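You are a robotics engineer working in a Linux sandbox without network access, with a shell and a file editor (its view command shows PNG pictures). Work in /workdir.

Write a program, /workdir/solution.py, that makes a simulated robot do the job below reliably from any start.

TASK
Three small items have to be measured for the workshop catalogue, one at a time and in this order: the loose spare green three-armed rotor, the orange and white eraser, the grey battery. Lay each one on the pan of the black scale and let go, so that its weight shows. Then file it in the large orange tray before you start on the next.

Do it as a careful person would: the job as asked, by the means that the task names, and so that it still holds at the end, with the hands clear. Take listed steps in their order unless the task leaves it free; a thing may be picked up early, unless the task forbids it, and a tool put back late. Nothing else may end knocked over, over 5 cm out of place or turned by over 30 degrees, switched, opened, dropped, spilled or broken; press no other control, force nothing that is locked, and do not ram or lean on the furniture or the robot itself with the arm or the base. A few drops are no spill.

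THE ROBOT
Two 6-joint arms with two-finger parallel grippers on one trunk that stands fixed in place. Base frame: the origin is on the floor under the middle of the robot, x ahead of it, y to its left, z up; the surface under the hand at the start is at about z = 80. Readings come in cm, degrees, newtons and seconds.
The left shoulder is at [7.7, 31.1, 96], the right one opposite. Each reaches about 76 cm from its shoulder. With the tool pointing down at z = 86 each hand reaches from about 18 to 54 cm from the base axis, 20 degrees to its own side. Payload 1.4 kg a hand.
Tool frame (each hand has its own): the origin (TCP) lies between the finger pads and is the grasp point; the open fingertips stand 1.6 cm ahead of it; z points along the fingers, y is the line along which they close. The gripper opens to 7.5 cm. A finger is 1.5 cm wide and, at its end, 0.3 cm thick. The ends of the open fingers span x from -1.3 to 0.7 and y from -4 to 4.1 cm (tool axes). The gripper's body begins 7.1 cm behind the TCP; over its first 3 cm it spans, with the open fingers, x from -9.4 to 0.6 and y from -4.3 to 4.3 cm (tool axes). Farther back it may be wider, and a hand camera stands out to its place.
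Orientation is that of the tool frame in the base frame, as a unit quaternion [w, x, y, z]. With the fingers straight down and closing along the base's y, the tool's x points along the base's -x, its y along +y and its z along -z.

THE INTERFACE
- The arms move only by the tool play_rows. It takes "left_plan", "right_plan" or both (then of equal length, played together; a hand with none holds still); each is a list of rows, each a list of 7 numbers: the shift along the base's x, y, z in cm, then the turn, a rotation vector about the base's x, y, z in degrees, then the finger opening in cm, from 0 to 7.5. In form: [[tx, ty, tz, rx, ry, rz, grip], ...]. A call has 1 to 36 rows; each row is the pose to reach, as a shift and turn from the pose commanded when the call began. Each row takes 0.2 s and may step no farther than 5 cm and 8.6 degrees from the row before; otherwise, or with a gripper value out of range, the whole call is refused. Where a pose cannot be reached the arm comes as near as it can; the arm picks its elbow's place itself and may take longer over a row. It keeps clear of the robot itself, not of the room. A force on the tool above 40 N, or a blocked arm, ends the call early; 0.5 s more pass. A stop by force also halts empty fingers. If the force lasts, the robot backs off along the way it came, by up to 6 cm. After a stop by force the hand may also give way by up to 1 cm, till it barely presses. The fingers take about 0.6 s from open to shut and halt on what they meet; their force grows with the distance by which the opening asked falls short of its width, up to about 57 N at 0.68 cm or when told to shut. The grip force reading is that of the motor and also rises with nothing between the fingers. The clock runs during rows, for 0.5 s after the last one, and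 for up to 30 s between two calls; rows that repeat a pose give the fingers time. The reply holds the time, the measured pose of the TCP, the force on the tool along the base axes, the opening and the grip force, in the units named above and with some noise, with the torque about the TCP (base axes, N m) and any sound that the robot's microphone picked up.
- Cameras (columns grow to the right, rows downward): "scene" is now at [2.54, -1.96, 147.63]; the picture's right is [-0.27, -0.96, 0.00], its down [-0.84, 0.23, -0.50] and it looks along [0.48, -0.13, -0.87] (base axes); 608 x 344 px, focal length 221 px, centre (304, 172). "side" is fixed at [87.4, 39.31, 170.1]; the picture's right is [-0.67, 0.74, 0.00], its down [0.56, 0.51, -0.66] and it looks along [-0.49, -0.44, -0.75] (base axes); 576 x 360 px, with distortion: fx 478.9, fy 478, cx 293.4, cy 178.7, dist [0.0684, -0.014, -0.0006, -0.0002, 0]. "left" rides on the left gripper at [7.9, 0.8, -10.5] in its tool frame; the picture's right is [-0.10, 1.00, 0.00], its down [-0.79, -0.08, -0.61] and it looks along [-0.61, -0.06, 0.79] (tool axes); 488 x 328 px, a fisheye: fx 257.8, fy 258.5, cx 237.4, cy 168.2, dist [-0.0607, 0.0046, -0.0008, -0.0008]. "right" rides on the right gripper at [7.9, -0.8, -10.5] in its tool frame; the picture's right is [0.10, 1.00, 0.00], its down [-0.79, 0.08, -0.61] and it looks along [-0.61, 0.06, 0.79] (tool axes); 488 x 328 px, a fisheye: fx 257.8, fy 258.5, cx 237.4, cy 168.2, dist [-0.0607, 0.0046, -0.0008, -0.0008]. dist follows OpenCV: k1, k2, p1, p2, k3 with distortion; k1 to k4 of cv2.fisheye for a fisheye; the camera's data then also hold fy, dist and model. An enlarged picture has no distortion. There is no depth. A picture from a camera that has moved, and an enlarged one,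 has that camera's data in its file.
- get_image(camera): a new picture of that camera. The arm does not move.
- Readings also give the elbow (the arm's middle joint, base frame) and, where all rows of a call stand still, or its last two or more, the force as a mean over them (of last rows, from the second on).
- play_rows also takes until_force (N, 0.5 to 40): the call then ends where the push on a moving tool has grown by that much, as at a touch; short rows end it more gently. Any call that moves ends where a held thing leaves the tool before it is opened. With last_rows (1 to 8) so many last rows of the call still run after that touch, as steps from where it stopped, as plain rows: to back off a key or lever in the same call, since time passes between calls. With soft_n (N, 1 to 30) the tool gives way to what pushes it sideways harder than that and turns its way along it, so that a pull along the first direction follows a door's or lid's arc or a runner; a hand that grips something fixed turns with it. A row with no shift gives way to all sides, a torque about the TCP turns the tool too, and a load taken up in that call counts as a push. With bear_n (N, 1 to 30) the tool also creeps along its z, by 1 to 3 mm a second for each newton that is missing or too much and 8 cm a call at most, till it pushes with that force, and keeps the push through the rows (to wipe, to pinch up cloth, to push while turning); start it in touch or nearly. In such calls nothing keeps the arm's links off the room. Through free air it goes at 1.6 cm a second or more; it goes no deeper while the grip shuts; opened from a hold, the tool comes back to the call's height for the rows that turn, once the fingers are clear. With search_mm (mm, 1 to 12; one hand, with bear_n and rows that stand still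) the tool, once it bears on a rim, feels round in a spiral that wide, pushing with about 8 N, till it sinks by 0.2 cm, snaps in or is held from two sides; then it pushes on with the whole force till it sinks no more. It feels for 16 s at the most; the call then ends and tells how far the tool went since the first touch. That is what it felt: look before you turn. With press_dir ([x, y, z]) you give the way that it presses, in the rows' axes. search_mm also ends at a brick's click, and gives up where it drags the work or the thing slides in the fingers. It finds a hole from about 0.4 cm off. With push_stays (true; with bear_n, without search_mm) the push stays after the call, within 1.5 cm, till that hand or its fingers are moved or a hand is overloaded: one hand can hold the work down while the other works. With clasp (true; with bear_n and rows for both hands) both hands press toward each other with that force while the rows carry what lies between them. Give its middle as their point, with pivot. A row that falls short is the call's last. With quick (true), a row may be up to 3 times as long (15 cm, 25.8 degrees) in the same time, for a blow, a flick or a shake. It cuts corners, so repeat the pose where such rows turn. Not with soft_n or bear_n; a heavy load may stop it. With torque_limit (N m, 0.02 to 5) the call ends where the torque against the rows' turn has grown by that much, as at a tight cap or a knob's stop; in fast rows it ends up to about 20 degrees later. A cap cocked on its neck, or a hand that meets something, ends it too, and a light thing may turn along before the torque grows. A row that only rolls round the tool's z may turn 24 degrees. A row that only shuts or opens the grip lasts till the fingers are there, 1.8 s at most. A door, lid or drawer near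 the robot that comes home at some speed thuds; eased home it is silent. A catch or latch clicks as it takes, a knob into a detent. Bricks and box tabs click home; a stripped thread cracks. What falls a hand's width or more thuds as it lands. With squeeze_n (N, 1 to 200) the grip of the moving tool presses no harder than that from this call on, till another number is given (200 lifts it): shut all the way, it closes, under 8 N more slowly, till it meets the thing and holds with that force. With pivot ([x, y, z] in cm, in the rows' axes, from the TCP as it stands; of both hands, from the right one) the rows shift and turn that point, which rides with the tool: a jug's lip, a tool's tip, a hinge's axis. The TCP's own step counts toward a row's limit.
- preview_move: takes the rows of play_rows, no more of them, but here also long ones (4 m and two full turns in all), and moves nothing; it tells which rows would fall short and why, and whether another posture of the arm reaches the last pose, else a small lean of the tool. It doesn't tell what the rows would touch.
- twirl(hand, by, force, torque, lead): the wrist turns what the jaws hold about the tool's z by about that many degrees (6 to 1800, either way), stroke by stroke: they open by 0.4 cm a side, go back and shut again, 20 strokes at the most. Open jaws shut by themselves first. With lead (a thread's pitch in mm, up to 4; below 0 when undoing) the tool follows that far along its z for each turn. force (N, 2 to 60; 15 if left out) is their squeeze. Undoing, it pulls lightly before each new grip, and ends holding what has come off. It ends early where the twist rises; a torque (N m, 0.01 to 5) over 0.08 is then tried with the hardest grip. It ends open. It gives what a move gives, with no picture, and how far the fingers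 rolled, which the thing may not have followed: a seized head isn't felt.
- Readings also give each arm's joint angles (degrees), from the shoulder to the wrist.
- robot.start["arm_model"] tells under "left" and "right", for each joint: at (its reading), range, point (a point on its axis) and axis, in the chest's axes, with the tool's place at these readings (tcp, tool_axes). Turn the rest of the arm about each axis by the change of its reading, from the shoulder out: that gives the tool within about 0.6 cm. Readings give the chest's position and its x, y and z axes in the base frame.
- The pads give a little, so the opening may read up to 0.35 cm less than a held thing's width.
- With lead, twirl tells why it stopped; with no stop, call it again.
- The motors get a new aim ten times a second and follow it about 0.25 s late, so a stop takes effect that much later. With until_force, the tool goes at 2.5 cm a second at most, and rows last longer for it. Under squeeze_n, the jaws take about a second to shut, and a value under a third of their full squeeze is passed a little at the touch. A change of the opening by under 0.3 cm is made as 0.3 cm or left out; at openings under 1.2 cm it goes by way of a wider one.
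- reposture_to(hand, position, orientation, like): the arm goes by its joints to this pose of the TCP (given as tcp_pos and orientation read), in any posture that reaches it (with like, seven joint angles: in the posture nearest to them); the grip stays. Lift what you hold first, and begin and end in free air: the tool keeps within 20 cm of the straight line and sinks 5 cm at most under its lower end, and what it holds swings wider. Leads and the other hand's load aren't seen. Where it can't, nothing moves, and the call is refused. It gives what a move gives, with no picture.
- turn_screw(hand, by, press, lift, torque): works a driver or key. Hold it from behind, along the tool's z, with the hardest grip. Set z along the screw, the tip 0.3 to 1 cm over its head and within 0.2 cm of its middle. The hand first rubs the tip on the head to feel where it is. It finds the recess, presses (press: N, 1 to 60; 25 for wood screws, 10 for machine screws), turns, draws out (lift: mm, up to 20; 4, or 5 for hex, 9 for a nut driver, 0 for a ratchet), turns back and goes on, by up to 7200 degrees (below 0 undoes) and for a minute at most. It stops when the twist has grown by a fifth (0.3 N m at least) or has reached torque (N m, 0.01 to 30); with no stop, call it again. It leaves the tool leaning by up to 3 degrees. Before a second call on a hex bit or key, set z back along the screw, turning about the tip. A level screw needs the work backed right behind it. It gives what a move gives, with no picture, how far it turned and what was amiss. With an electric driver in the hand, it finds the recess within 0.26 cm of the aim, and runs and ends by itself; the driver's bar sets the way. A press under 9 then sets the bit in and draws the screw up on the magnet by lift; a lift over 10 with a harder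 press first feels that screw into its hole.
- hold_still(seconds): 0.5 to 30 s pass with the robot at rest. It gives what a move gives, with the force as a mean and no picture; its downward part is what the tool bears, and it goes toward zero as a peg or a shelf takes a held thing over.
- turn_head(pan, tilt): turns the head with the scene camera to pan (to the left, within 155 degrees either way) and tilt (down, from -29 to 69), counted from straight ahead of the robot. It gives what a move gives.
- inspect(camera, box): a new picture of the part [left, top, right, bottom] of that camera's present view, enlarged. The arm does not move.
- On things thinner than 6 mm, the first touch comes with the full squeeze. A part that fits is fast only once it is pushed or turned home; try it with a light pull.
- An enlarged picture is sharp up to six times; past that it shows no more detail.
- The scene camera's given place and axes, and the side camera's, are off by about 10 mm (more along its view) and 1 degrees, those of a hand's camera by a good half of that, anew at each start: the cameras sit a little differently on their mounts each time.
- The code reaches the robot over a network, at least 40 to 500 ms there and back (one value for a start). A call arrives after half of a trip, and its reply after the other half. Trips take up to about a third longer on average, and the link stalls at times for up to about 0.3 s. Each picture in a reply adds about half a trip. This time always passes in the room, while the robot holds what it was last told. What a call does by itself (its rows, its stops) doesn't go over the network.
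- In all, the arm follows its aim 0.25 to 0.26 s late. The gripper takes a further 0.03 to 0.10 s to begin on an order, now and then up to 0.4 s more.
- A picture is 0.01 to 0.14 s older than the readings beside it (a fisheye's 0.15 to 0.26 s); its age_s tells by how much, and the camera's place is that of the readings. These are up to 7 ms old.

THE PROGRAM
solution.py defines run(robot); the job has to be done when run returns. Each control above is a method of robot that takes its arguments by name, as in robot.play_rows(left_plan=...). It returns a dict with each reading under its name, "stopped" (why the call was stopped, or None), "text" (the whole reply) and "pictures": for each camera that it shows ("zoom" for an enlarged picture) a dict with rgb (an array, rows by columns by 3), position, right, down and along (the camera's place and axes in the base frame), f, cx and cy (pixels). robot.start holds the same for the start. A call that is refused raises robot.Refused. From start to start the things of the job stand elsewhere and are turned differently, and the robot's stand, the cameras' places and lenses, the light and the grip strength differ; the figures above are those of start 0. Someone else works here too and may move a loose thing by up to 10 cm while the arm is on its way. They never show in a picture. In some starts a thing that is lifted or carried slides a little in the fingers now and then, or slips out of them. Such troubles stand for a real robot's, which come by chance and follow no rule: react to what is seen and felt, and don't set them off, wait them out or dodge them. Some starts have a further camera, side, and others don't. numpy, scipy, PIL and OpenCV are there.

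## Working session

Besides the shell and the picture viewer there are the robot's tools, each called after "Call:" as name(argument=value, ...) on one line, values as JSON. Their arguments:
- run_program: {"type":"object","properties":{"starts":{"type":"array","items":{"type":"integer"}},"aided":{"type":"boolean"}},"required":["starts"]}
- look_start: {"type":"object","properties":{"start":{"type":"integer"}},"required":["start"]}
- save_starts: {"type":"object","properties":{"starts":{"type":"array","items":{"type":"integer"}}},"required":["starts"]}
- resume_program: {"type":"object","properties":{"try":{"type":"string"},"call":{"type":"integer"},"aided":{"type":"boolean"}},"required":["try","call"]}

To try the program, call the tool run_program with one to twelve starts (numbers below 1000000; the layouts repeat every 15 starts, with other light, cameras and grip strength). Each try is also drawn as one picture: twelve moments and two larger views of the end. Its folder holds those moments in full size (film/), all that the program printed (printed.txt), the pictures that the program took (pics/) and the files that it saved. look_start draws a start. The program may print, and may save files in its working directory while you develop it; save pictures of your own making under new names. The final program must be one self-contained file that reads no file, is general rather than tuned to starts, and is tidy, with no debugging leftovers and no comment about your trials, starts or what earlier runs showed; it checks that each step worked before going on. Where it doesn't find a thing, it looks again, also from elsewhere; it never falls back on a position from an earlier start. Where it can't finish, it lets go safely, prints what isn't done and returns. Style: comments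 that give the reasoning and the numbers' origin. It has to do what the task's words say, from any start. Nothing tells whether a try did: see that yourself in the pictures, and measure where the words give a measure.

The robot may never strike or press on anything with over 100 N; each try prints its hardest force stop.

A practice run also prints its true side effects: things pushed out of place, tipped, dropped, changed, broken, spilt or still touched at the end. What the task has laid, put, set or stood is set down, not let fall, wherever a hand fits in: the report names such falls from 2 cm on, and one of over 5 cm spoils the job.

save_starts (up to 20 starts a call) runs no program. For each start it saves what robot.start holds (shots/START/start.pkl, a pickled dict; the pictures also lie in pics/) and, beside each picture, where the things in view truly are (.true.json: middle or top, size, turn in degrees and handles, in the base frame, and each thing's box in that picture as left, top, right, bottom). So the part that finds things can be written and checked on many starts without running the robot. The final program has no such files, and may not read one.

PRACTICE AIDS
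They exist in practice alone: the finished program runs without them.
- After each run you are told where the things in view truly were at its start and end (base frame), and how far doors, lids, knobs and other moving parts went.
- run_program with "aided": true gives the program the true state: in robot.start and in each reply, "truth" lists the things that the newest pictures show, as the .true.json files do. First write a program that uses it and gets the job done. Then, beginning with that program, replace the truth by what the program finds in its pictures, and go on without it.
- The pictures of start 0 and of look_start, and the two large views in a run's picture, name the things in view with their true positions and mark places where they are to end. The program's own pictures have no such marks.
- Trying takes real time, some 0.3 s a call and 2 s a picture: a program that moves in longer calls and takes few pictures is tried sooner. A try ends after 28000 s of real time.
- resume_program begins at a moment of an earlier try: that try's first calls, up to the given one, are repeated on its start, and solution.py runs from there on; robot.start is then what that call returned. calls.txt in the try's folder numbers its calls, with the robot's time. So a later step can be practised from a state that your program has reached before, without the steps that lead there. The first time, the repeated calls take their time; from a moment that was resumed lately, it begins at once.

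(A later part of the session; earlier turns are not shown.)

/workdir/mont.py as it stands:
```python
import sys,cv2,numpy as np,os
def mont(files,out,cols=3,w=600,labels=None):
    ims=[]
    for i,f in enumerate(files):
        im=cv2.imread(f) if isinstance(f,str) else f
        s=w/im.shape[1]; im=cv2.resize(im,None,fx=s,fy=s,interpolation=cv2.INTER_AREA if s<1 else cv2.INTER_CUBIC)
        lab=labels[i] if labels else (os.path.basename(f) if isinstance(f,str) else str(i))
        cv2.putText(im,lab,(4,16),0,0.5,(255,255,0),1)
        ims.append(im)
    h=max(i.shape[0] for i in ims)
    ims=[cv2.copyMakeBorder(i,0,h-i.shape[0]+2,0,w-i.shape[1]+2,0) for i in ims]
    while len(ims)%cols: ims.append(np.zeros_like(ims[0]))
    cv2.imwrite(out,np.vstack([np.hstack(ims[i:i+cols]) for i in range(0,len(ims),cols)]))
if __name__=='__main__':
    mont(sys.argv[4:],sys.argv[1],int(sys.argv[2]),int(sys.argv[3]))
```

Call:
run_program(starts=[20138,20154,20170,20186,20202,20218,20234], aided=false)

```text
start 20138: the program ran to its end; ended at 385 s after 297 calls; force stops 0; side effects: none; picture: runs/021_start20138/film.png
truly, at the start (base frame, cm): spare printed rotor without magnets middle [37.4, 30.7, 80.5], turned -42.0 degrees; bench scale pan top [39.8, 0.0, 81.8], turned -90.0 degrees; orange block tray top [44.7, -33.5, 80.2], turned -137.0 degrees; eraser middle [39.1, 11.9, 80.6], turned 160.0 degrees; grey battery middle [48.9, 19.3, 80.5], turned -105.0 degrees; bench scale tare button middle [29.4, -5.5, 81.9], slid to -0.0 (shut 0.0, open 0.2); bench scale middle [38.0, 0.0, 80.9], turned -90.0 degrees; orange battery middle [55.2, 27.3, 80.7], turned -86.0 degrees; green ball middle [56.3, 13.0, 81.1], turned -90.0 degrees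; yellow battery tray middle [57.0, 25.0, 80.5], turned -84.0 degrees; blue ball middle [56.8, 10.5, 81.1], turned -90.0 degrees; orange battery middle [58.3, 27.3, 80.7], turned -98.0 degrees; wooden ball dish middle [58.0, 12.0, 81.1], turned -90.0 degrees; orange block tray middle [44.7, -33.5, 80.8], turned -137.0 degrees; silver ball middle [58.9, 13.4, 81.1], turned -90.0 degrees; red ball middle [59.4, 10.7, 81.1], turned -90.0 degrees
truly, at the end (base frame, cm): spare printed rotor without magnets middle [40.5, -34.6, 80.7], turned -136.0 degrees; bench scale pan top [39.8, 0.0, 81.8], turned -90.0 degrees; orange block tray top [44.7, -33.5, 80.2], turned -137.0 degrees; eraser middle [46.1, -29.7, 80.8], turned 179.0 degrees; grey battery middle [43.4, -35.9, 80.7], turned 164.0 degrees; orange block tray middle [44.7, -33.5, 80.8], turned -137.0 degrees; pencil middle [52.8, 49.5, 80.4], turned -85.0 degrees; catch tile middle [65.0, -49.0, 88.6], turned -90.0 degrees; riser block middle [65.0, -49.0, 87.6], turned -30.0 degrees; riser block middle [65.0, -49.0, 86.6], turned -90.0 degrees; riser block middle [65.0, -49.0, 85.6], turned -90.0 degrees; red release key middle [63.1, -62.1, 83.3], slid to -0.0 (shut 0.0, open 0.5); riser block middle [65.0, -49.0, 84.6], turned -90.0 degrees; orange battery middle [55.2, 27.3, 80.7], turned -86.0 degrees; riser block middle [65.0, -49.0, 83.6], turned -30.0 degrees; riser block middle [65.0, -49.0, 82.6], turned -30.0 degrees
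truly, parts that move: bench scale tare button slides from 0 (shut) to 2 (open) mm: -0 at the start, -0 to -0 on the way, -0 at the end; yellow release key slides from 0 (shut) to 5 (open) mm: -0 at the start, -0 to -0 on the way, -0 at the end; green lever turns from 0 (shut) to 360 (open) degrees: -0 at the start, -0 to -0 on the way, -0 at the end; red release key slides from 0 (shut) to 5 (open) mm: -0 at the start, -0 to -0 on the way, -0 at the end; test key slides from 0 (shut) to 3 (open) mm: -0 at the start, -0 to -0 on the way, -0 at the end
Looking again: the eraser is gone from under the hand.
All three items are weighed and filed.

start 20154: the program ran to its end; ended at 391 s after 298 calls; force stops 0; side effects: none; picture: runs/021_start20154/film.png
truly, at the start (base frame, cm): spare printed rotor without magnets middle [46.4, 23.9, 80.5], turned 131.0 degrees; bench scale pan top [42.3, 3.3, 81.8], turned -90.0 degrees; orange block tray top [46.5, -29.7, 80.2], turned 120.0 degrees; eraser middle [31.9, 22.1, 80.6], turned 140.0 degrees; grey battery middle [36.0, 31.7, 80.5], turned 152.0 degrees; bench scale tare button middle [31.9, -2.2, 81.9], slid to -0.0 (shut 0.0, open 0.2); bench scale middle [40.5, 3.3, 80.9], turned -90.0 degrees; orange block tray middle [46.5, -29.7, 80.8], turned 120.0 degrees; pencil middle [52.8, 49.5, 80.4], turned -85.0 degrees; yellow release key middle [63.6, -6.1, 83.8], slid to -0.0 (shut 0.0, open 0.5); start tile middle [65.0, -7.0, 82.5], turned -90.0 degrees; riser block middle [65.0, -7.0, 80.6], turned -150.0 degrees; blue ball middle [59.3, 13.8, 81.1], turned -90.0 degrees; medium rail middle [65.0, -16.0, 81.8], turned -90.0 degrees; green ball middle [58.8, 16.3, 81.1], turned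 -90.0 degrees; green lever middle [65.0, -25.0, 85.8], turned to -0.0 degrees (shut 0.0, open 360.0)
truly, at the end (base frame, cm): spare printed rotor without magnets middle [42.4, -26.8, 80.7], turned 1.0 degrees; bench scale pan top [42.3, 3.3, 81.8], turned -90.0 degrees; orange block tray top [46.5, -29.7, 80.2], turned 120.0 degrees; eraser middle [48.9, -33.1, 80.8], turned -179.0 degrees; grey battery middle [47.8, -29.2, 80.7], turned 151.0 degrees; pencil middle [52.8, 49.5, 80.4], turned -85.0 degrees; orange block tray middle [46.5, -29.7, 80.8], turned 120.0 degrees; catch tile middle [65.0, -49.0, 88.6], turned -90.0 degrees; riser block middle [65.0, -49.0, 87.6], turned -30.0 degrees; riser block middle [65.0, -49.0, 86.6], turned -90.0 degrees; riser block middle [65.0, -49.0, 85.6], turned -90.0 degrees; riser block middle [65.0, -49.0, 84.6], turned -90.0 degrees; red release key middle [63.2, -62.1, 83.3], slid to -0.0 (shut 0.0, open 0.5); riser block middle [65.0, -49.0, 83.6], turned -30.0 degrees; riser block middle [65.0, -49.0, 82.6], turned -30.0 degrees; orange battery middle [57.6, 30.6, 80.7], turned -86.0 degrees
truly, parts that move: bench scale tare button slides from 0 (shut) to 2 (open) mm: -0 at the start, -0 to -0 on the way, -0 at the end; yellow release key slides from 0 (shut) to 5 (open) mm: -0 at the start, -0 to -0 on the way, -0 at the end; green lever turns from 0 (shut) to 360 (open) degrees: -0 at the start, -0 to -0 on the way, -0 at the end; red release key slides from 0 (shut) to 5 (open) mm: -0 at the start, -0 to -0 on the way, -0 at the end; test key slides from 0 (shut) to 3 (open) mm: -0 at the start, -0 to -0 on the way, -0 at the end
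Looking again: the eraser is not where it was expected.
All three items are weighed and filed.

start 20170: the program ran to its end; ended at 457 s after 326 calls; force stops 0; side effects: none; picture: runs/021_start20170/film.png
truly, at the start (base frame, cm): spare printed rotor without magnets middle [49.7, 27.2, 80.5], turned -68.0 degrees; bench scale pan top [42.3, 4.7, 81.8], turned -90.0 degrees; orange block tray top [48.5, -30.2, 80.2], turned -102.0 degrees; eraser middle [34.3, 20.0, 80.6], turned -102.0 degrees; grey battery middle [35.2, 36.5, 80.5], turned -96.0 degrees; bench scale tare button middle [31.9, -0.8, 81.9], slid to -0.0 (shut 0.0, open 0.2); bench scale middle [40.5, 4.7, 80.9], turned -90.0 degrees; orange battery middle [57.6, 32.0, 80.7], turned -86.0 degrees; green ball middle [58.8, 17.7, 81.1], turned -90.0 degrees; yellow battery tray middle [59.5, 29.7, 80.5], turned -84.0 degrees; blue ball middle [59.3, 15.2, 81.1], turned -90.0 degrees; orange block tray middle [48.5, -30.2, 80.8], turned -102.0 degrees; orange battery middle [60.8, 32.0, 80.7], turned -98.0 degrees; wooden ball dish middle [60.5, 16.7, 81.1], turned -90.0 degrees; silver ball middle [61.4, 18.1, 81.1], turned -90.0 degrees; red ball middle [61.9, 15.4, 81.1], turned -90.0 degrees
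truly, at the end (base frame, cm): spare printed rotor without magnets middle [46.7, -31.6, 80.7], turned -118.0 degrees; bench scale pan top [42.3, 4.7, 81.8], turned -90.0 degrees; orange block tray top [48.6, -30.2, 80.2], turned -102.0 degrees; eraser middle [48.0, -23.4, 80.8], turned 17.0 degrees; grey battery middle [48.7, -26.5, 80.7], turned 166.0 degrees; pencil middle [52.8, 49.5, 80.4], turned -85.0 degrees; orange block tray middle [48.6, -30.2, 80.8], turned -102.0 degrees; catch tile middle [65.0, -49.0, 88.6], turned -90.0 degrees; riser block middle [65.0, -49.0, 87.6], turned -30.0 degrees; riser block middle [65.0, -49.0, 86.6], turned -90.0 degrees; riser block middle [65.0, -49.0, 85.6], turned -90.0 degrees; orange battery middle [57.6, 32.0, 80.7], turned -86.0 degrees; riser block middle [65.0, -49.0, 84.6], turned -90.0 degrees; riser block middle [65.0, -49.0, 83.6], turned -30.0 degrees; red release key middle [63.2, -62.1, 83.3], slid to -0.0 (shut 0.0, open 0.5); riser block middle [65.0, -49.0, 82.6], turned -30.0 degrees
truly, parts that move: bench scale tare button slides from 0 (shut) to 2 (open) mm: -0 at the start, -0 to -0 on the way, -0 at the end; yellow release key slides from 0 (shut) to 5 (open) mm: -0 at the start, -0 to -0 on the way, -0 at the end; red release key slides from 0 (shut) to 5 (open) mm: -0 at the start, -0 to -0 on the way, -0 at the end; test key slides from 0 (shut) to 3 (open) mm: -0 at the start, -0 to -0 on the way, -0 at the end; green lever turns from 0 (shut) to 360 (open) degrees: -0 at the start, -0 to -0 on the way, -0 at the end
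Looking again: the eraser is not where it was expected.
All three items are weighed and filed.

start 20186: the program ran to its end; ended at 477 s after 278 calls; force stops 0; side effects: none; picture: runs/021_start20186/film.png
truly, at the start (base frame, cm): spare printed rotor without magnets middle [36.8, 26.6, 80.5], turned 85.0 degrees; bench scale pan top [40.5, 0.0, 81.8], turned -90.0 degrees; orange block tray top [36.0, -23.4, 80.2], turned 140.0 degrees; eraser middle [35.4, 13.8, 80.6], turned 167.0 degrees; grey battery middle [46.3, 26.5, 80.5], turned 9.0 degrees; bench scale tare button middle [30.1, -5.5, 81.9], slid to -0.0 (shut 0.0, open 0.2); bench scale middle [38.7, 0.0, 80.9], turned -90.0 degrees; orange block tray middle [36.0, -23.4, 80.8], turned 140.0 degrees; orange battery middle [55.8, 27.3, 80.7], turned -86.0 degrees; green ball middle [57.0, 13.0, 81.1], turned -90.0 degrees; yellow battery tray middle [57.7, 25.0, 80.5], turned -84.0 degrees; blue ball middle [57.5, 10.5, 81.1], turned -90.0 degrees; orange battery middle [59.0, 27.3, 80.7], turned -98.0 degrees; wooden ball dish middle [58.7, 12.0, 81.1], turned -90.0 degrees; yellow release key middle [58.6, -6.1, 83.8], slid to -0.0 (shut 0.0, open 0.5); start tile middle [60.0, -7.0, 82.5], turned -90.0 degrees
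truly, at the end (base frame, cm): spare printed rotor without magnets middle [31.2, -22.6, 80.7], turned 16.0 degrees; bench scale pan top [40.5, 0.0, 81.8], turned -90.0 degrees; orange block tray top [36.0, -23.4, 80.2], turned 140.0 degrees; eraser middle [39.2, -25.6, 80.8], turned -163.0 degrees; grey battery middle [36.2, -22.4, 80.7], turned 16.0 degrees; pencil middle [47.8, 49.5, 80.4], turned -85.0 degrees; orange block tray middle [36.0, -23.4, 80.8], turned 140.0 degrees; catch tile middle [60.0, -49.0, 88.6], turned -90.0 degrees; riser block middle [60.0, -49.0, 87.6], turned -30.0 degrees; riser block middle [60.0, -49.0, 86.6], turned -90.0 degrees; riser block middle [60.0, -49.0, 85.6], turned -90.0 degrees; riser block middle [60.0, -49.0, 84.6], turned -90.0 degrees; riser block middle [60.0, -49.0, 83.6], turned -30.0 degrees; red release key middle [58.2, -62.1, 83.3], slid to -0.0 (shut 0.0, open 0.5); riser block middle [60.0, -49.0, 82.6], turned -30.0 degrees; riser block middle [60.0, -49.0, 81.6], turned 90.0 degrees
truly, parts that move: bench scale tare button slides from 0 (shut) to 2 (open) mm: -0 at the start, -0 to -0 on the way, -0 at the end; yellow release key slides from 0 (shut) to 5 (open) mm: -0 at the start, -0 to -0 on the way, -0 at the end; green lever turns from 0 (shut) to 360 (open) degrees: -0 at the start, -0 to -0 on the way, -0 at the end; red release key slides from 0 (shut) to 5 (open) mm: -0 at the start, -0 to -0 on the way, -0 at the end
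All three items are weighed and filed.

start 20202: the program ran to its end; ended at 455 s after 281 calls; force stops 0; side effects: none; picture: runs/021_start20202/film.png
truly, at the start (base frame, cm): spare printed rotor without magnets middle [45.1, 25.6, 80.5], turned -5.0 degrees; bench scale pan top [45.1, 0.0, 81.8], turned -90.0 degrees; orange block tray top [32.3, -19.3, 80.2], turned 7.0 degrees; eraser middle [36.0, 23.9, 80.6], turned 33.0 degrees; grey battery middle [39.2, 38.3, 80.5], turned 100.0 degrees; bench scale tare button middle [34.7, -5.5, 81.9], slid to -0.0 (shut 0.0, open 0.2); bench scale middle [43.3, 0.0, 80.9], turned -90.0 degrees; orange block tray middle [32.3, -19.3, 80.8], turned 7.0 degrees; orange battery middle [60.5, 27.3, 80.7], turned -86.0 degrees; pencil middle [47.8, 49.5, 80.4], turned -85.0 degrees; yellow battery tray middle [62.3, 25.0, 80.5], turned -84.0 degrees; yellow release key middle [58.6, -6.1, 83.8], slid to -0.0 (shut 0.0, open 0.5); orange battery middle [63.6, 27.3, 80.7], turned -98.0 degrees; green ball middle [61.6, 13.0, 81.1], turned -90.0 degrees; start tile middle [60.0, -7.0, 82.5], turned -90.0 degrees; blue ball middle [62.1, 10.5, 81.1], turned -90.0 degrees
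truly, at the end (base frame, cm): spare printed rotor without magnets middle [36.3, -20.4, 80.7], turned -104.0 degrees; bench scale pan top [45.1, 0.0, 81.8], turned -90.0 degrees; orange block tray top [32.3, -19.3, 80.2], turned 7.0 degrees; eraser middle [26.6, -18.5, 80.8], turned 32.0 degrees; grey battery middle [31.5, -17.0, 80.7], turned 47.0 degrees; pencil middle [47.8, 49.5, 80.4], turned -85.0 degrees; catch tile middle [60.0, -49.0, 88.6], turned -90.0 degrees; riser block middle [60.0, -49.0, 87.6], turned -30.0 degrees; riser block middle [60.0, -49.0, 86.6], turned -90.0 degrees; riser block middle [60.0, -49.0, 85.6], turned -90.0 degrees; riser block middle [60.0, -49.0, 84.6], turned -90.0 degrees; red release key middle [58.1, -62.1, 83.3], slid to -0.0 (shut 0.0, open 0.5); riser block middle [60.0, -49.0, 83.6], turned -30.0 degrees; orange block tray middle [32.3, -19.3, 80.8], turned 7.0 degrees; riser block middle [60.0, -49.0, 82.6], turned -30.0 degrees; riser block middle [60.0, -49.0, 81.6], turned 90.0 degrees
truly, parts that move: bench scale tare button slides from 0 (shut) to 2 (open) mm: -0 at the start, -0 to -0 on the way, -0 at the end; yellow release key slides from 0 (shut) to 5 (open) mm: -0 at the start, -0 to -0 on the way, -0 at the end; red release key slides from 0 (shut) to 5 (open) mm: -0 at the start, -0 to -0 on the way, -0 at the end; test key slides from 0 (shut) to 3 (open) mm: -0 at the start, -0 to -0 on the way, -0 at the end; green lever turns from 0 (shut) to 360 (open) degrees: -0 at the start, -0 to -0 on the way, -0 at the end
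All three items are weighed and filed.

start 20218: the program ran to its end; ended at 384 s after 292 calls; force stops 0; side effects: none; picture: runs/021_start20218/film.png
truly, at the start (base frame, cm): spare printed rotor without magnets middle [47.2, 20.2, 80.5], turned 97.0 degrees; bench scale pan top [39.5, 0.0, 81.8], turned -90.0 degrees; orange block tray top [44.5, -27.9, 80.2], turned 92.0 degrees; eraser middle [34.6, 14.8, 80.6], turned -123.0 degrees; grey battery middle [33.2, 25.7, 80.5], turned -54.0 degrees; bench scale tare button middle [29.1, -5.5, 81.9], slid to -0.0 (shut 0.0, open 0.2); bench scale middle [37.7, 0.0, 80.9], turned -90.0 degrees; orange battery middle [54.9, 27.3, 80.7], turned -86.0 degrees; yellow battery tray middle [56.7, 25.0, 80.5], turned -84.0 degrees; orange block tray middle [44.5, -27.9, 80.8], turned 92.0 degrees; green ball middle [56.0, 13.0, 81.1], turned -90.0 degrees; orange battery middle [58.0, 27.3, 80.7], turned -98.0 degrees; blue ball middle [56.5, 10.5, 81.1], turned -90.0 degrees; silver ball middle [58.6, 13.4, 81.1], turned -90.0 degrees; wooden ball dish middle [57.7, 12.0, 81.1], turned -90.0 degrees; red ball middle [59.1, 10.7, 81.1], turned -90.0 degrees
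truly, at the end (base frame, cm): spare printed rotor without magnets middle [40.6, -31.2, 80.7], turned -60.0 degrees; bench scale pan top [39.5, 0.0, 81.8], turned -90.0 degrees; orange block tray top [44.5, -27.9, 80.2], turned 92.0 degrees; eraser middle [44.3, -23.0, 80.8], turned -179.0 degrees; grey battery middle [45.5, -28.8, 80.7], turned 1.0 degrees; pencil middle [52.8, 49.5, 80.4], turned -85.0 degrees; orange block tray middle [44.5, -27.9, 80.8], turned 92.0 degrees; catch tile middle [65.0, -49.0, 88.6], turned -90.0 degrees; riser block middle [65.0, -49.0, 87.6], turned -30.0 degrees; riser block middle [65.0, -49.0, 86.6], turned -90.0 degrees; riser block middle [65.0, -49.0, 85.6], turned -90.0 degrees; red release key middle [63.1, -62.1, 83.3], slid to -0.0 (shut 0.0, open 0.5); riser block middle [65.0, -49.0, 84.6], turned -90.0 degrees; riser block middle [65.0, -49.0, 83.6], turned -30.0 degrees; orange battery middle [54.9, 27.3, 80.7], turned -86.0 degrees; riser block middle [65.0, -49.0, 82.6], turned -30.0 degrees
truly, parts that move: bench scale tare button slides from 0 (shut) to 2 (open) mm: -0 at the start, -0 to -0 on the way, -0 at the end; yellow release key slides from 0 (shut) to 5 (open) mm: -0 at the start, -0 to -0 on the way, -0 at the end; red release key slides from 0 (shut) to 5 (open) mm: -0 at the start, -0 to -0 on the way, -0 at the end; test key slides from 0 (shut) to 3 (open) mm: -0 at the start, -0 to -0 on the way, -0 at the end; tester bay contact spring slides from 0 (shut) to 2 (open) mm: -0 at the start, -0 to -0 on the way, -0 at the end; green lever turns from 0 (shut) to 360 (open) degrees: -0 at the start, -0 to -0 on the way, -0 at the end
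Looking again: the rotor is not where it was expected.
All three items are weighed and filed.

start 20234: the program ran to its end; ended at 389 s after 281 calls; force stops 0; side effects: none; picture: runs/021_start20234/film.png
truly, at the start (base frame, cm): spare printed rotor without magnets middle [45.5, 18.4, 80.5], turned -158.0 degrees; bench scale pan top [47.3, 0.7, 81.8], turned -90.0 degrees; orange block tray top [48.5, -17.6, 80.2], turned -172.0 degrees; eraser middle [37.8, 16.6, 80.6], turned -83.0 degrees; grey battery middle [35.2, 26.9, 80.5], turned 109.0 degrees; bench scale tare button middle [36.9, -4.8, 81.9], slid to -0.0 (shut 0.0, open 0.2); bench scale middle [45.5, 0.7, 80.9], turned -90.0 degrees; orange battery middle [62.7, 28.0, 80.7], turned -86.0 degrees; orange block tray middle [48.5, -17.6, 80.8], turned -172.0 degrees; yellow battery tray middle [64.5, 25.7, 80.5], turned -84.0 degrees; blue ball middle [64.3, 11.2, 81.1], turned -90.0 degrees; orange battery middle [65.8, 28.0, 80.7], turned -98.0 degrees; wooden ball dish middle [65.5, 12.7, 81.1], turned -90.0 degrees; silver ball middle [66.4, 14.1, 81.1], turned -90.0 degrees; red ball middle [66.9, 11.4, 81.1], turned -90.0 degrees; yellow release key middle [68.6, -1.1, 83.8], slid to -0.0 (shut 0.0, open 0.5)
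truly, at the end (base frame, cm): spare printed rotor without magnets middle [51.6, -18.3, 80.7], turned 138.0 degrees; bench scale pan top [47.3, 0.7, 81.8], turned -90.0 degrees; orange block tray top [48.4, -17.6, 80.2], turned -172.0 degrees; eraser middle [42.8, -16.1, 80.8], turned 33.0 degrees; grey battery middle [42.9, -21.0, 80.7], turned -162.0 degrees; pencil middle [57.8, 54.5, 80.4], turned -85.0 degrees; orange block tray middle [48.4, -17.6, 80.8], turned -172.0 degrees
truly, parts that move: bench scale tare button slides from 0 (shut) to 2 (open) mm: -0 at the start, -0 to -0 on the way, -0 at the end; yellow release key slides from 0 (shut) to 5 (open) mm: -0 at the start, -0 to -0 on the way, -0 at the end; red release key slides from 0 (shut) to 5 (open) mm: -0 at the start, -0 to -0 on the way, -0 at the end; test key slides from 0 (shut) to 3 (open) mm: -0 at the start, -0 to -0 on the way, -0 at the end; green lever turns from 0 (shut) to 360 (open) degrees: -0 at the start, -0 to -0 on the way, -0 at the end
All three items are weighed and filed.
```

```bash
cd /workdir && python3 ver.py $(cd runs; ls -d 020_*) && cp v/t.png v/t020.png; cat surv.py
```

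```text
# the surveys of a try, rectified to a top view (x up, y left)
import sys,glob,json,cv2,numpy as np
from mont import mont
def top(fs,J,idx):
    X,Y=np.meshgrid(np.arange(64,16,-0.2),np.arange(48,-58,-0.2),indexing='ij'); out=np.zeros(X.shape+(3,),np.uint8); best=np.full(X.shape,1e9)
    for i,c in zip(idx,(27,-5,-36)):
        j=J[i]; im=cv2.imread(fs[i][:-4]+'png'); q=(np.stack([X,Y,X*0+80.6],-1)-j['position'])@np.array([j['right'],j['down'],j['along']]).T
        u=(j['cx']+j['f']*q[...,0]/q[...,2]).astype(np.float32); v=(j['cy']+j['f']*q[...,1]/q[...,2]).astype(np.float32)
        d=np.abs(Y-c); m=d<best; best[m]=d[m]; out[m]=cv2.remap(im,u,v,1)[m]
    return out
ims=[];lab=[]
for a in sys.argv[3:]:
    r,_,sel=a.partition(':')
    fs=sorted(glob.glob('runs/%s/pics/*_zoom.json'%r)); J=[json.load(open(f)) for f in fs]
    sc=[i for i,j in enumerate(J) if j['position'][2]>135 and j['position'][0]<20]
    sig=lambda j:(round(j['cx']),round(j['cy']),round(j['f']))
    S=[i for i in sc if sig(J[i])==sig(J[sc[0]])]
    for k,i in enumerate(S):
        if not sel or str(k) in sel.split(','): ims.append(top(fs,J,[i,i+1,i+2])); lab.append('%s survey %d'%(r.split('start')[1],k))
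mont(ims,'v/t.png',int(sys.argv[1]),int(sys.argv[2]),lab)
```

```bash
cd /workdir && python3 ver.py $(cd runs; ls -d 021_*) && cp v/t.png v/t021.png; md5sum solution.py main.py
```

```text
9969321dc73dee406cd2cc2ad57cf249  solution.py
9969321dc73dee406cd2cc2ad57cf249  main.py
```

View /workdir/v/t020.png

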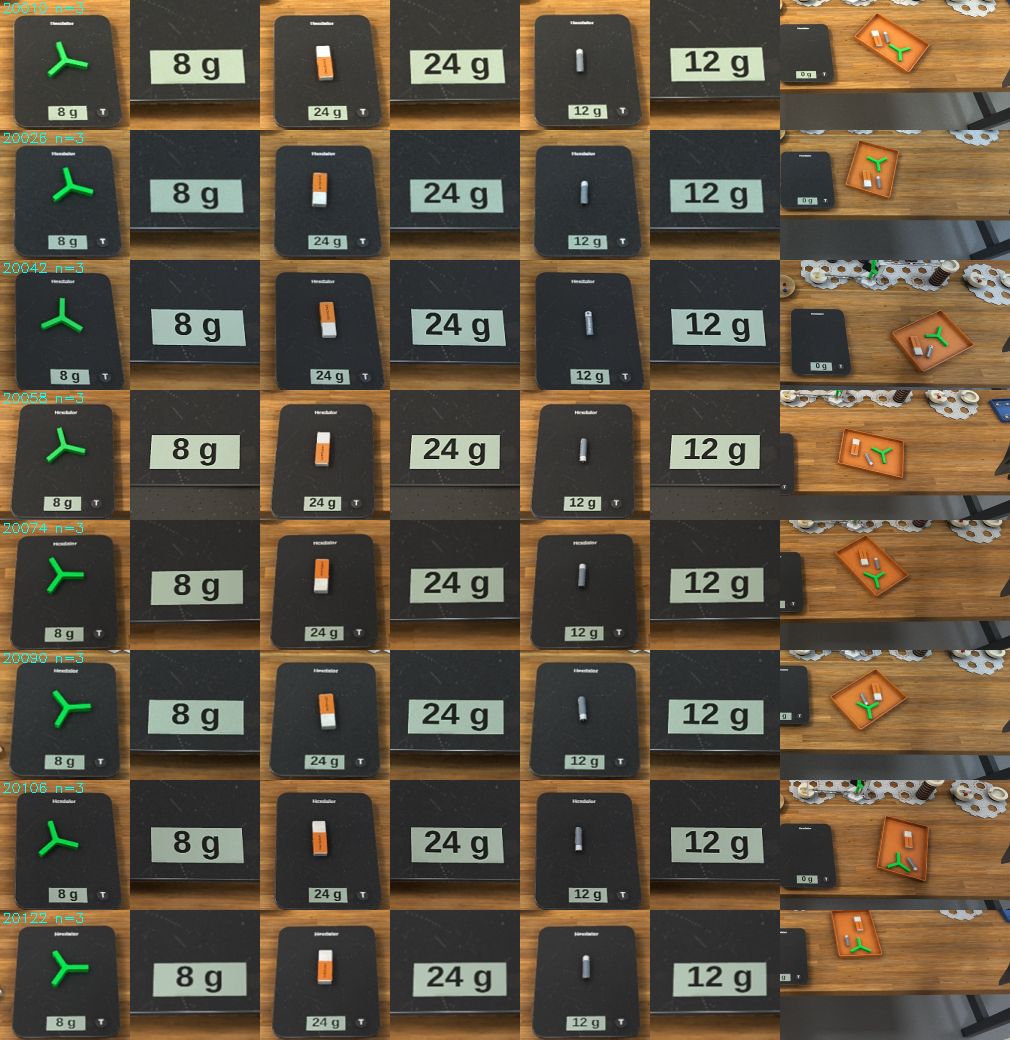

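View /workdir/v/t021.png

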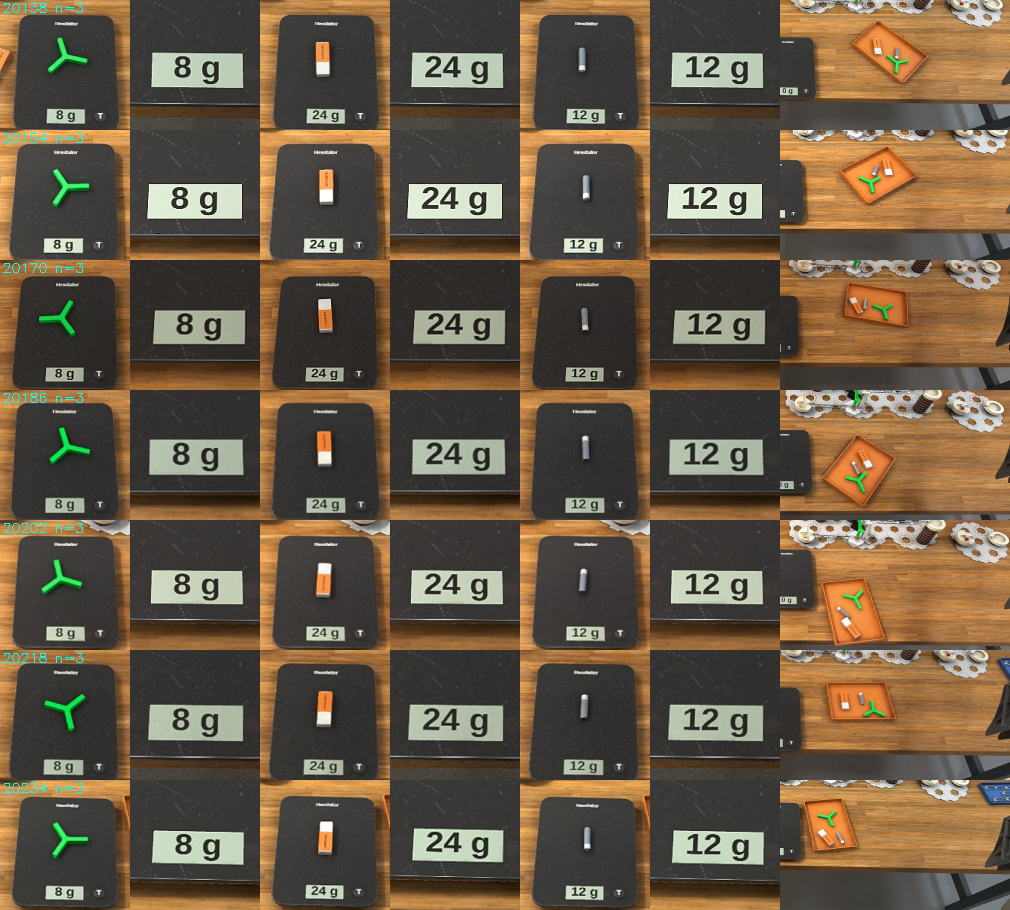

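```bash
cd /workdir && python3 surv.py 4 330 020_start20010:0,1,2,3 020_start20042:0,1,2,3 020_start20122:0,1,2,3 021_start20218:0,1,2,3 020_start20090:0,1,2,3,4,5,6,7 && cp v/t.png v/sa.png; python3 surv.py 5 300 021_start20138:2,3,4,5,6 021_start20154:2,3,4,5,6 021_start20170:2,3,4,5,6 && cp v/t.png v/sb.png; grep -c . runs/020_start20090/calls.txt
```

```text
403
```

View /workdir/v/sa.png

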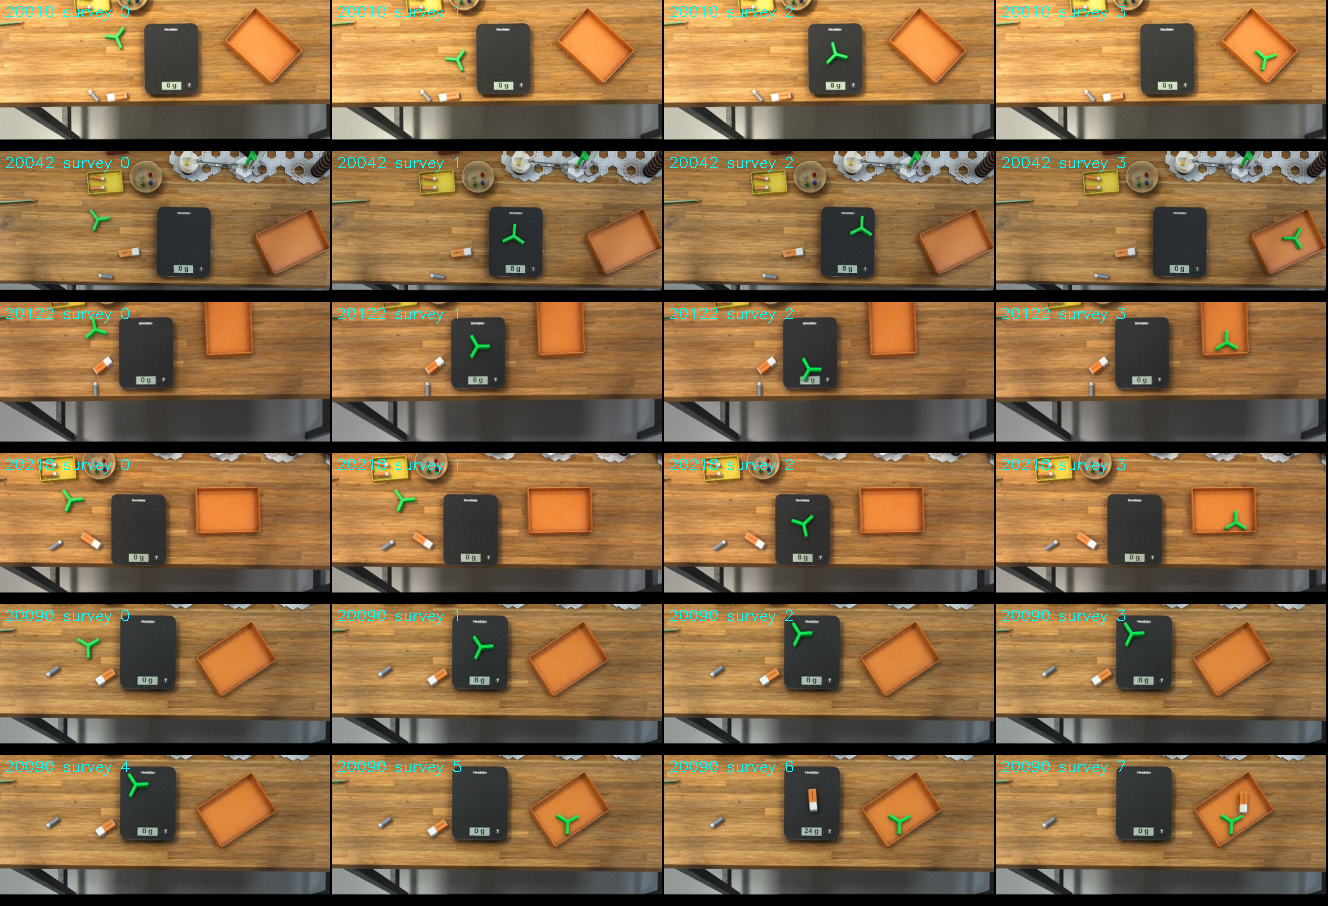

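View /workdir/v/sb.png

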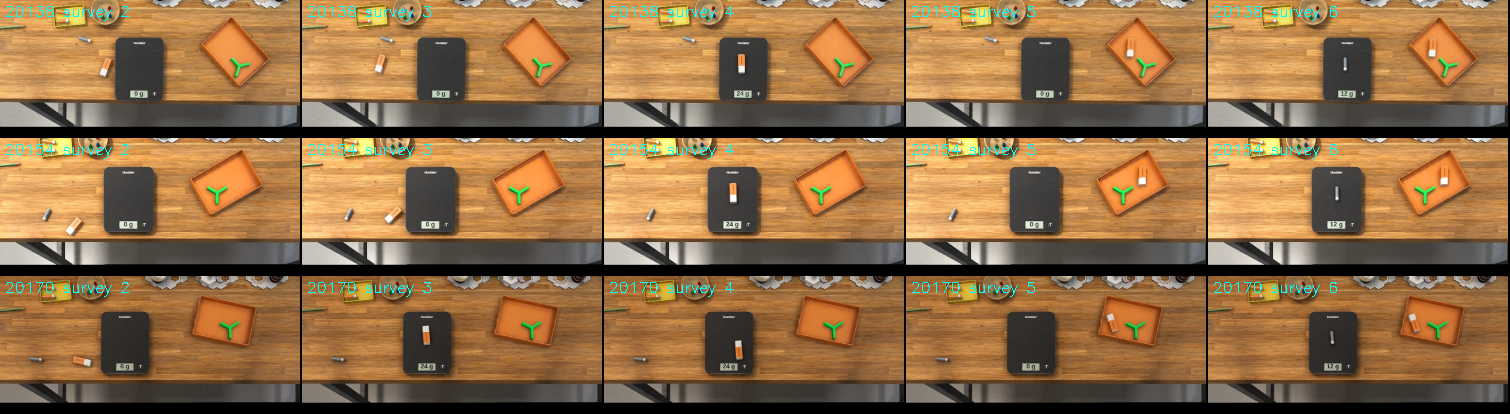

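```bash
cd /workdir && sed -n 60,175p runs/020_start20090/calls.txt | cut -c1-150 | head -130; ls shots | tr '\n' ' '; sed -n 1,40p t13.py
```

```text
60 105.2 s play_rows
61 106.3 s play_rows
62 106.6 s inspect
63 108.3 s play_rows
64 109.5 s play_rows
65 109.7 s inspect
66 111.2 s play_rows
67 116.2 s play_rows
68 116.5 s inspect
69 116.9 s inspect
70 117.3 s inspect
71 130.6 s play_rows
72 131.7 s play_rows
73 132.0 s inspect
74 136.5 s play_rows
75 136.7 s inspect
76 137.2 s inspect
77 137.6 s inspect
78 150.9 s play_rows
79 152.1 s play_rows
80 152.4 s inspect
81 154.1 s play_rows
82 155.3 s play_rows
83 155.5 s inspect
84 157.0 s play_rows
85 158.2 s play_rows
86 159.4 s play_rows
87 160.5 s play_rows
88 161.7 s play_rows
89 162.8 s play_rows
90 164.0 s play_rows
91 165.2 s play_rows
92 166.3 s play_rows
93 167.5 s play_rows
94 167.8 s inspect
95 169.7 s play_rows
96 170.8 s play_rows
97 172.0 s play_rows
98 173.2 s play_rows
99 174.3 s play_rows
100 175.5 s play_rows
101 176.6 s play_rows
102 176.9 s inspect
103 178.4 s play_rows
104 179.6 s play_rows
105 180.7 s play_rows
106 181.9 s play_rows
107 183.1 s play_rows
108 184.2 s play_rows
109 185.4 s play_rows
110 186.5 s play_rows
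111 187.7 s play_rows
112 188.9 s play_rows
113 190.0 s play_rows
114 191.2 s play_rows
115 191.4 s inspect
116 193.5 s play_rows
117 194.8 s play_rows
118 196.0 s play_rows
119 197.1 s play_rows
120 198.3 s play_rows
121 199.5 s play_rows
122 199.7 s inspect
123 201.4 s play_rows
124 202.6 s play_rows
125 203.8 s play_rows
126 204.0 s inspect
127 205.5 s play_rows
128 206.7 s play_rows
129 207.9 s play_rows
130 209.0 s play_rows
131 210.2 s play_rows
132 211.3 s play_rows
133 212.5 s play_rows
134 213.7 s play_rows
135 214.8 s play_rows
136 216.0 s play_rows
137 216.2 s inspect
138 218.2 s play_rows
139 219.5 s play_rows
140 220.7 s play_rows
141 221.9 s play_rows
142 223.0 s play_rows
143 224.2 s play_rows
144 225.4 s play_rows
145 225.6 s inspect
146 227.1 s play_rows
147 228.3 s play_rows
148 229.4 s play_rows
149 230.6 s play_rows
150 231.8 s play_rows
151 232.9 s play_rows
152 234.1 s play_rows
153 235.3 s play_rows
154 236.4 s play_rows
155 237.6 s play_rows
156 238.8 s play_rows
157 239.0 s inspect
158 240.9 s play_rows
159 242.3 s play_rows
160 243.5 s play_rows
161 247.8 s play_rows
162 248.1 s inspect
163 248.5 s inspect
164 248.9 s inspect
165 262.9 s play_rows
166 264.1 s play_rows
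167 264.4 s inspect
168 266.1 s play_rows
169 267.4 s play_rows
170 268.6 s play_rows
171 268.8 s inspect
172 270.4 s play_rows
173 271.6 s play_rows
174 272.7 s play_rows
175 273.9 s play_rows
0 1 10 11 12 13 14 15 16 17 18 19 2 3 4 5 6 7 8 9 import glob,re,ast,numpy as np
L=dict(scale=.65,tray=.7,rotor=.75,eraser=.8,battery=.88)
S={k:[] for k in L}
for f in sorted(glob.glob('runs/00[89]_*/log.txt')+glob.glob('runs/01[02]_*/log.txt')):
    for l in open(f):
        if ' search ' in l:
            d=ast.literal_eval(l[l.index('{'):])
            for k,v in d.items():
                S[k].append(v)
                if v<L[k]+0.05: print(f[5:-8],l.strip()[:30],k,v)
for k in S: print(k,len(S[k]),np.percentile(S[k],[0,1,5,25,50]).round(2))
```

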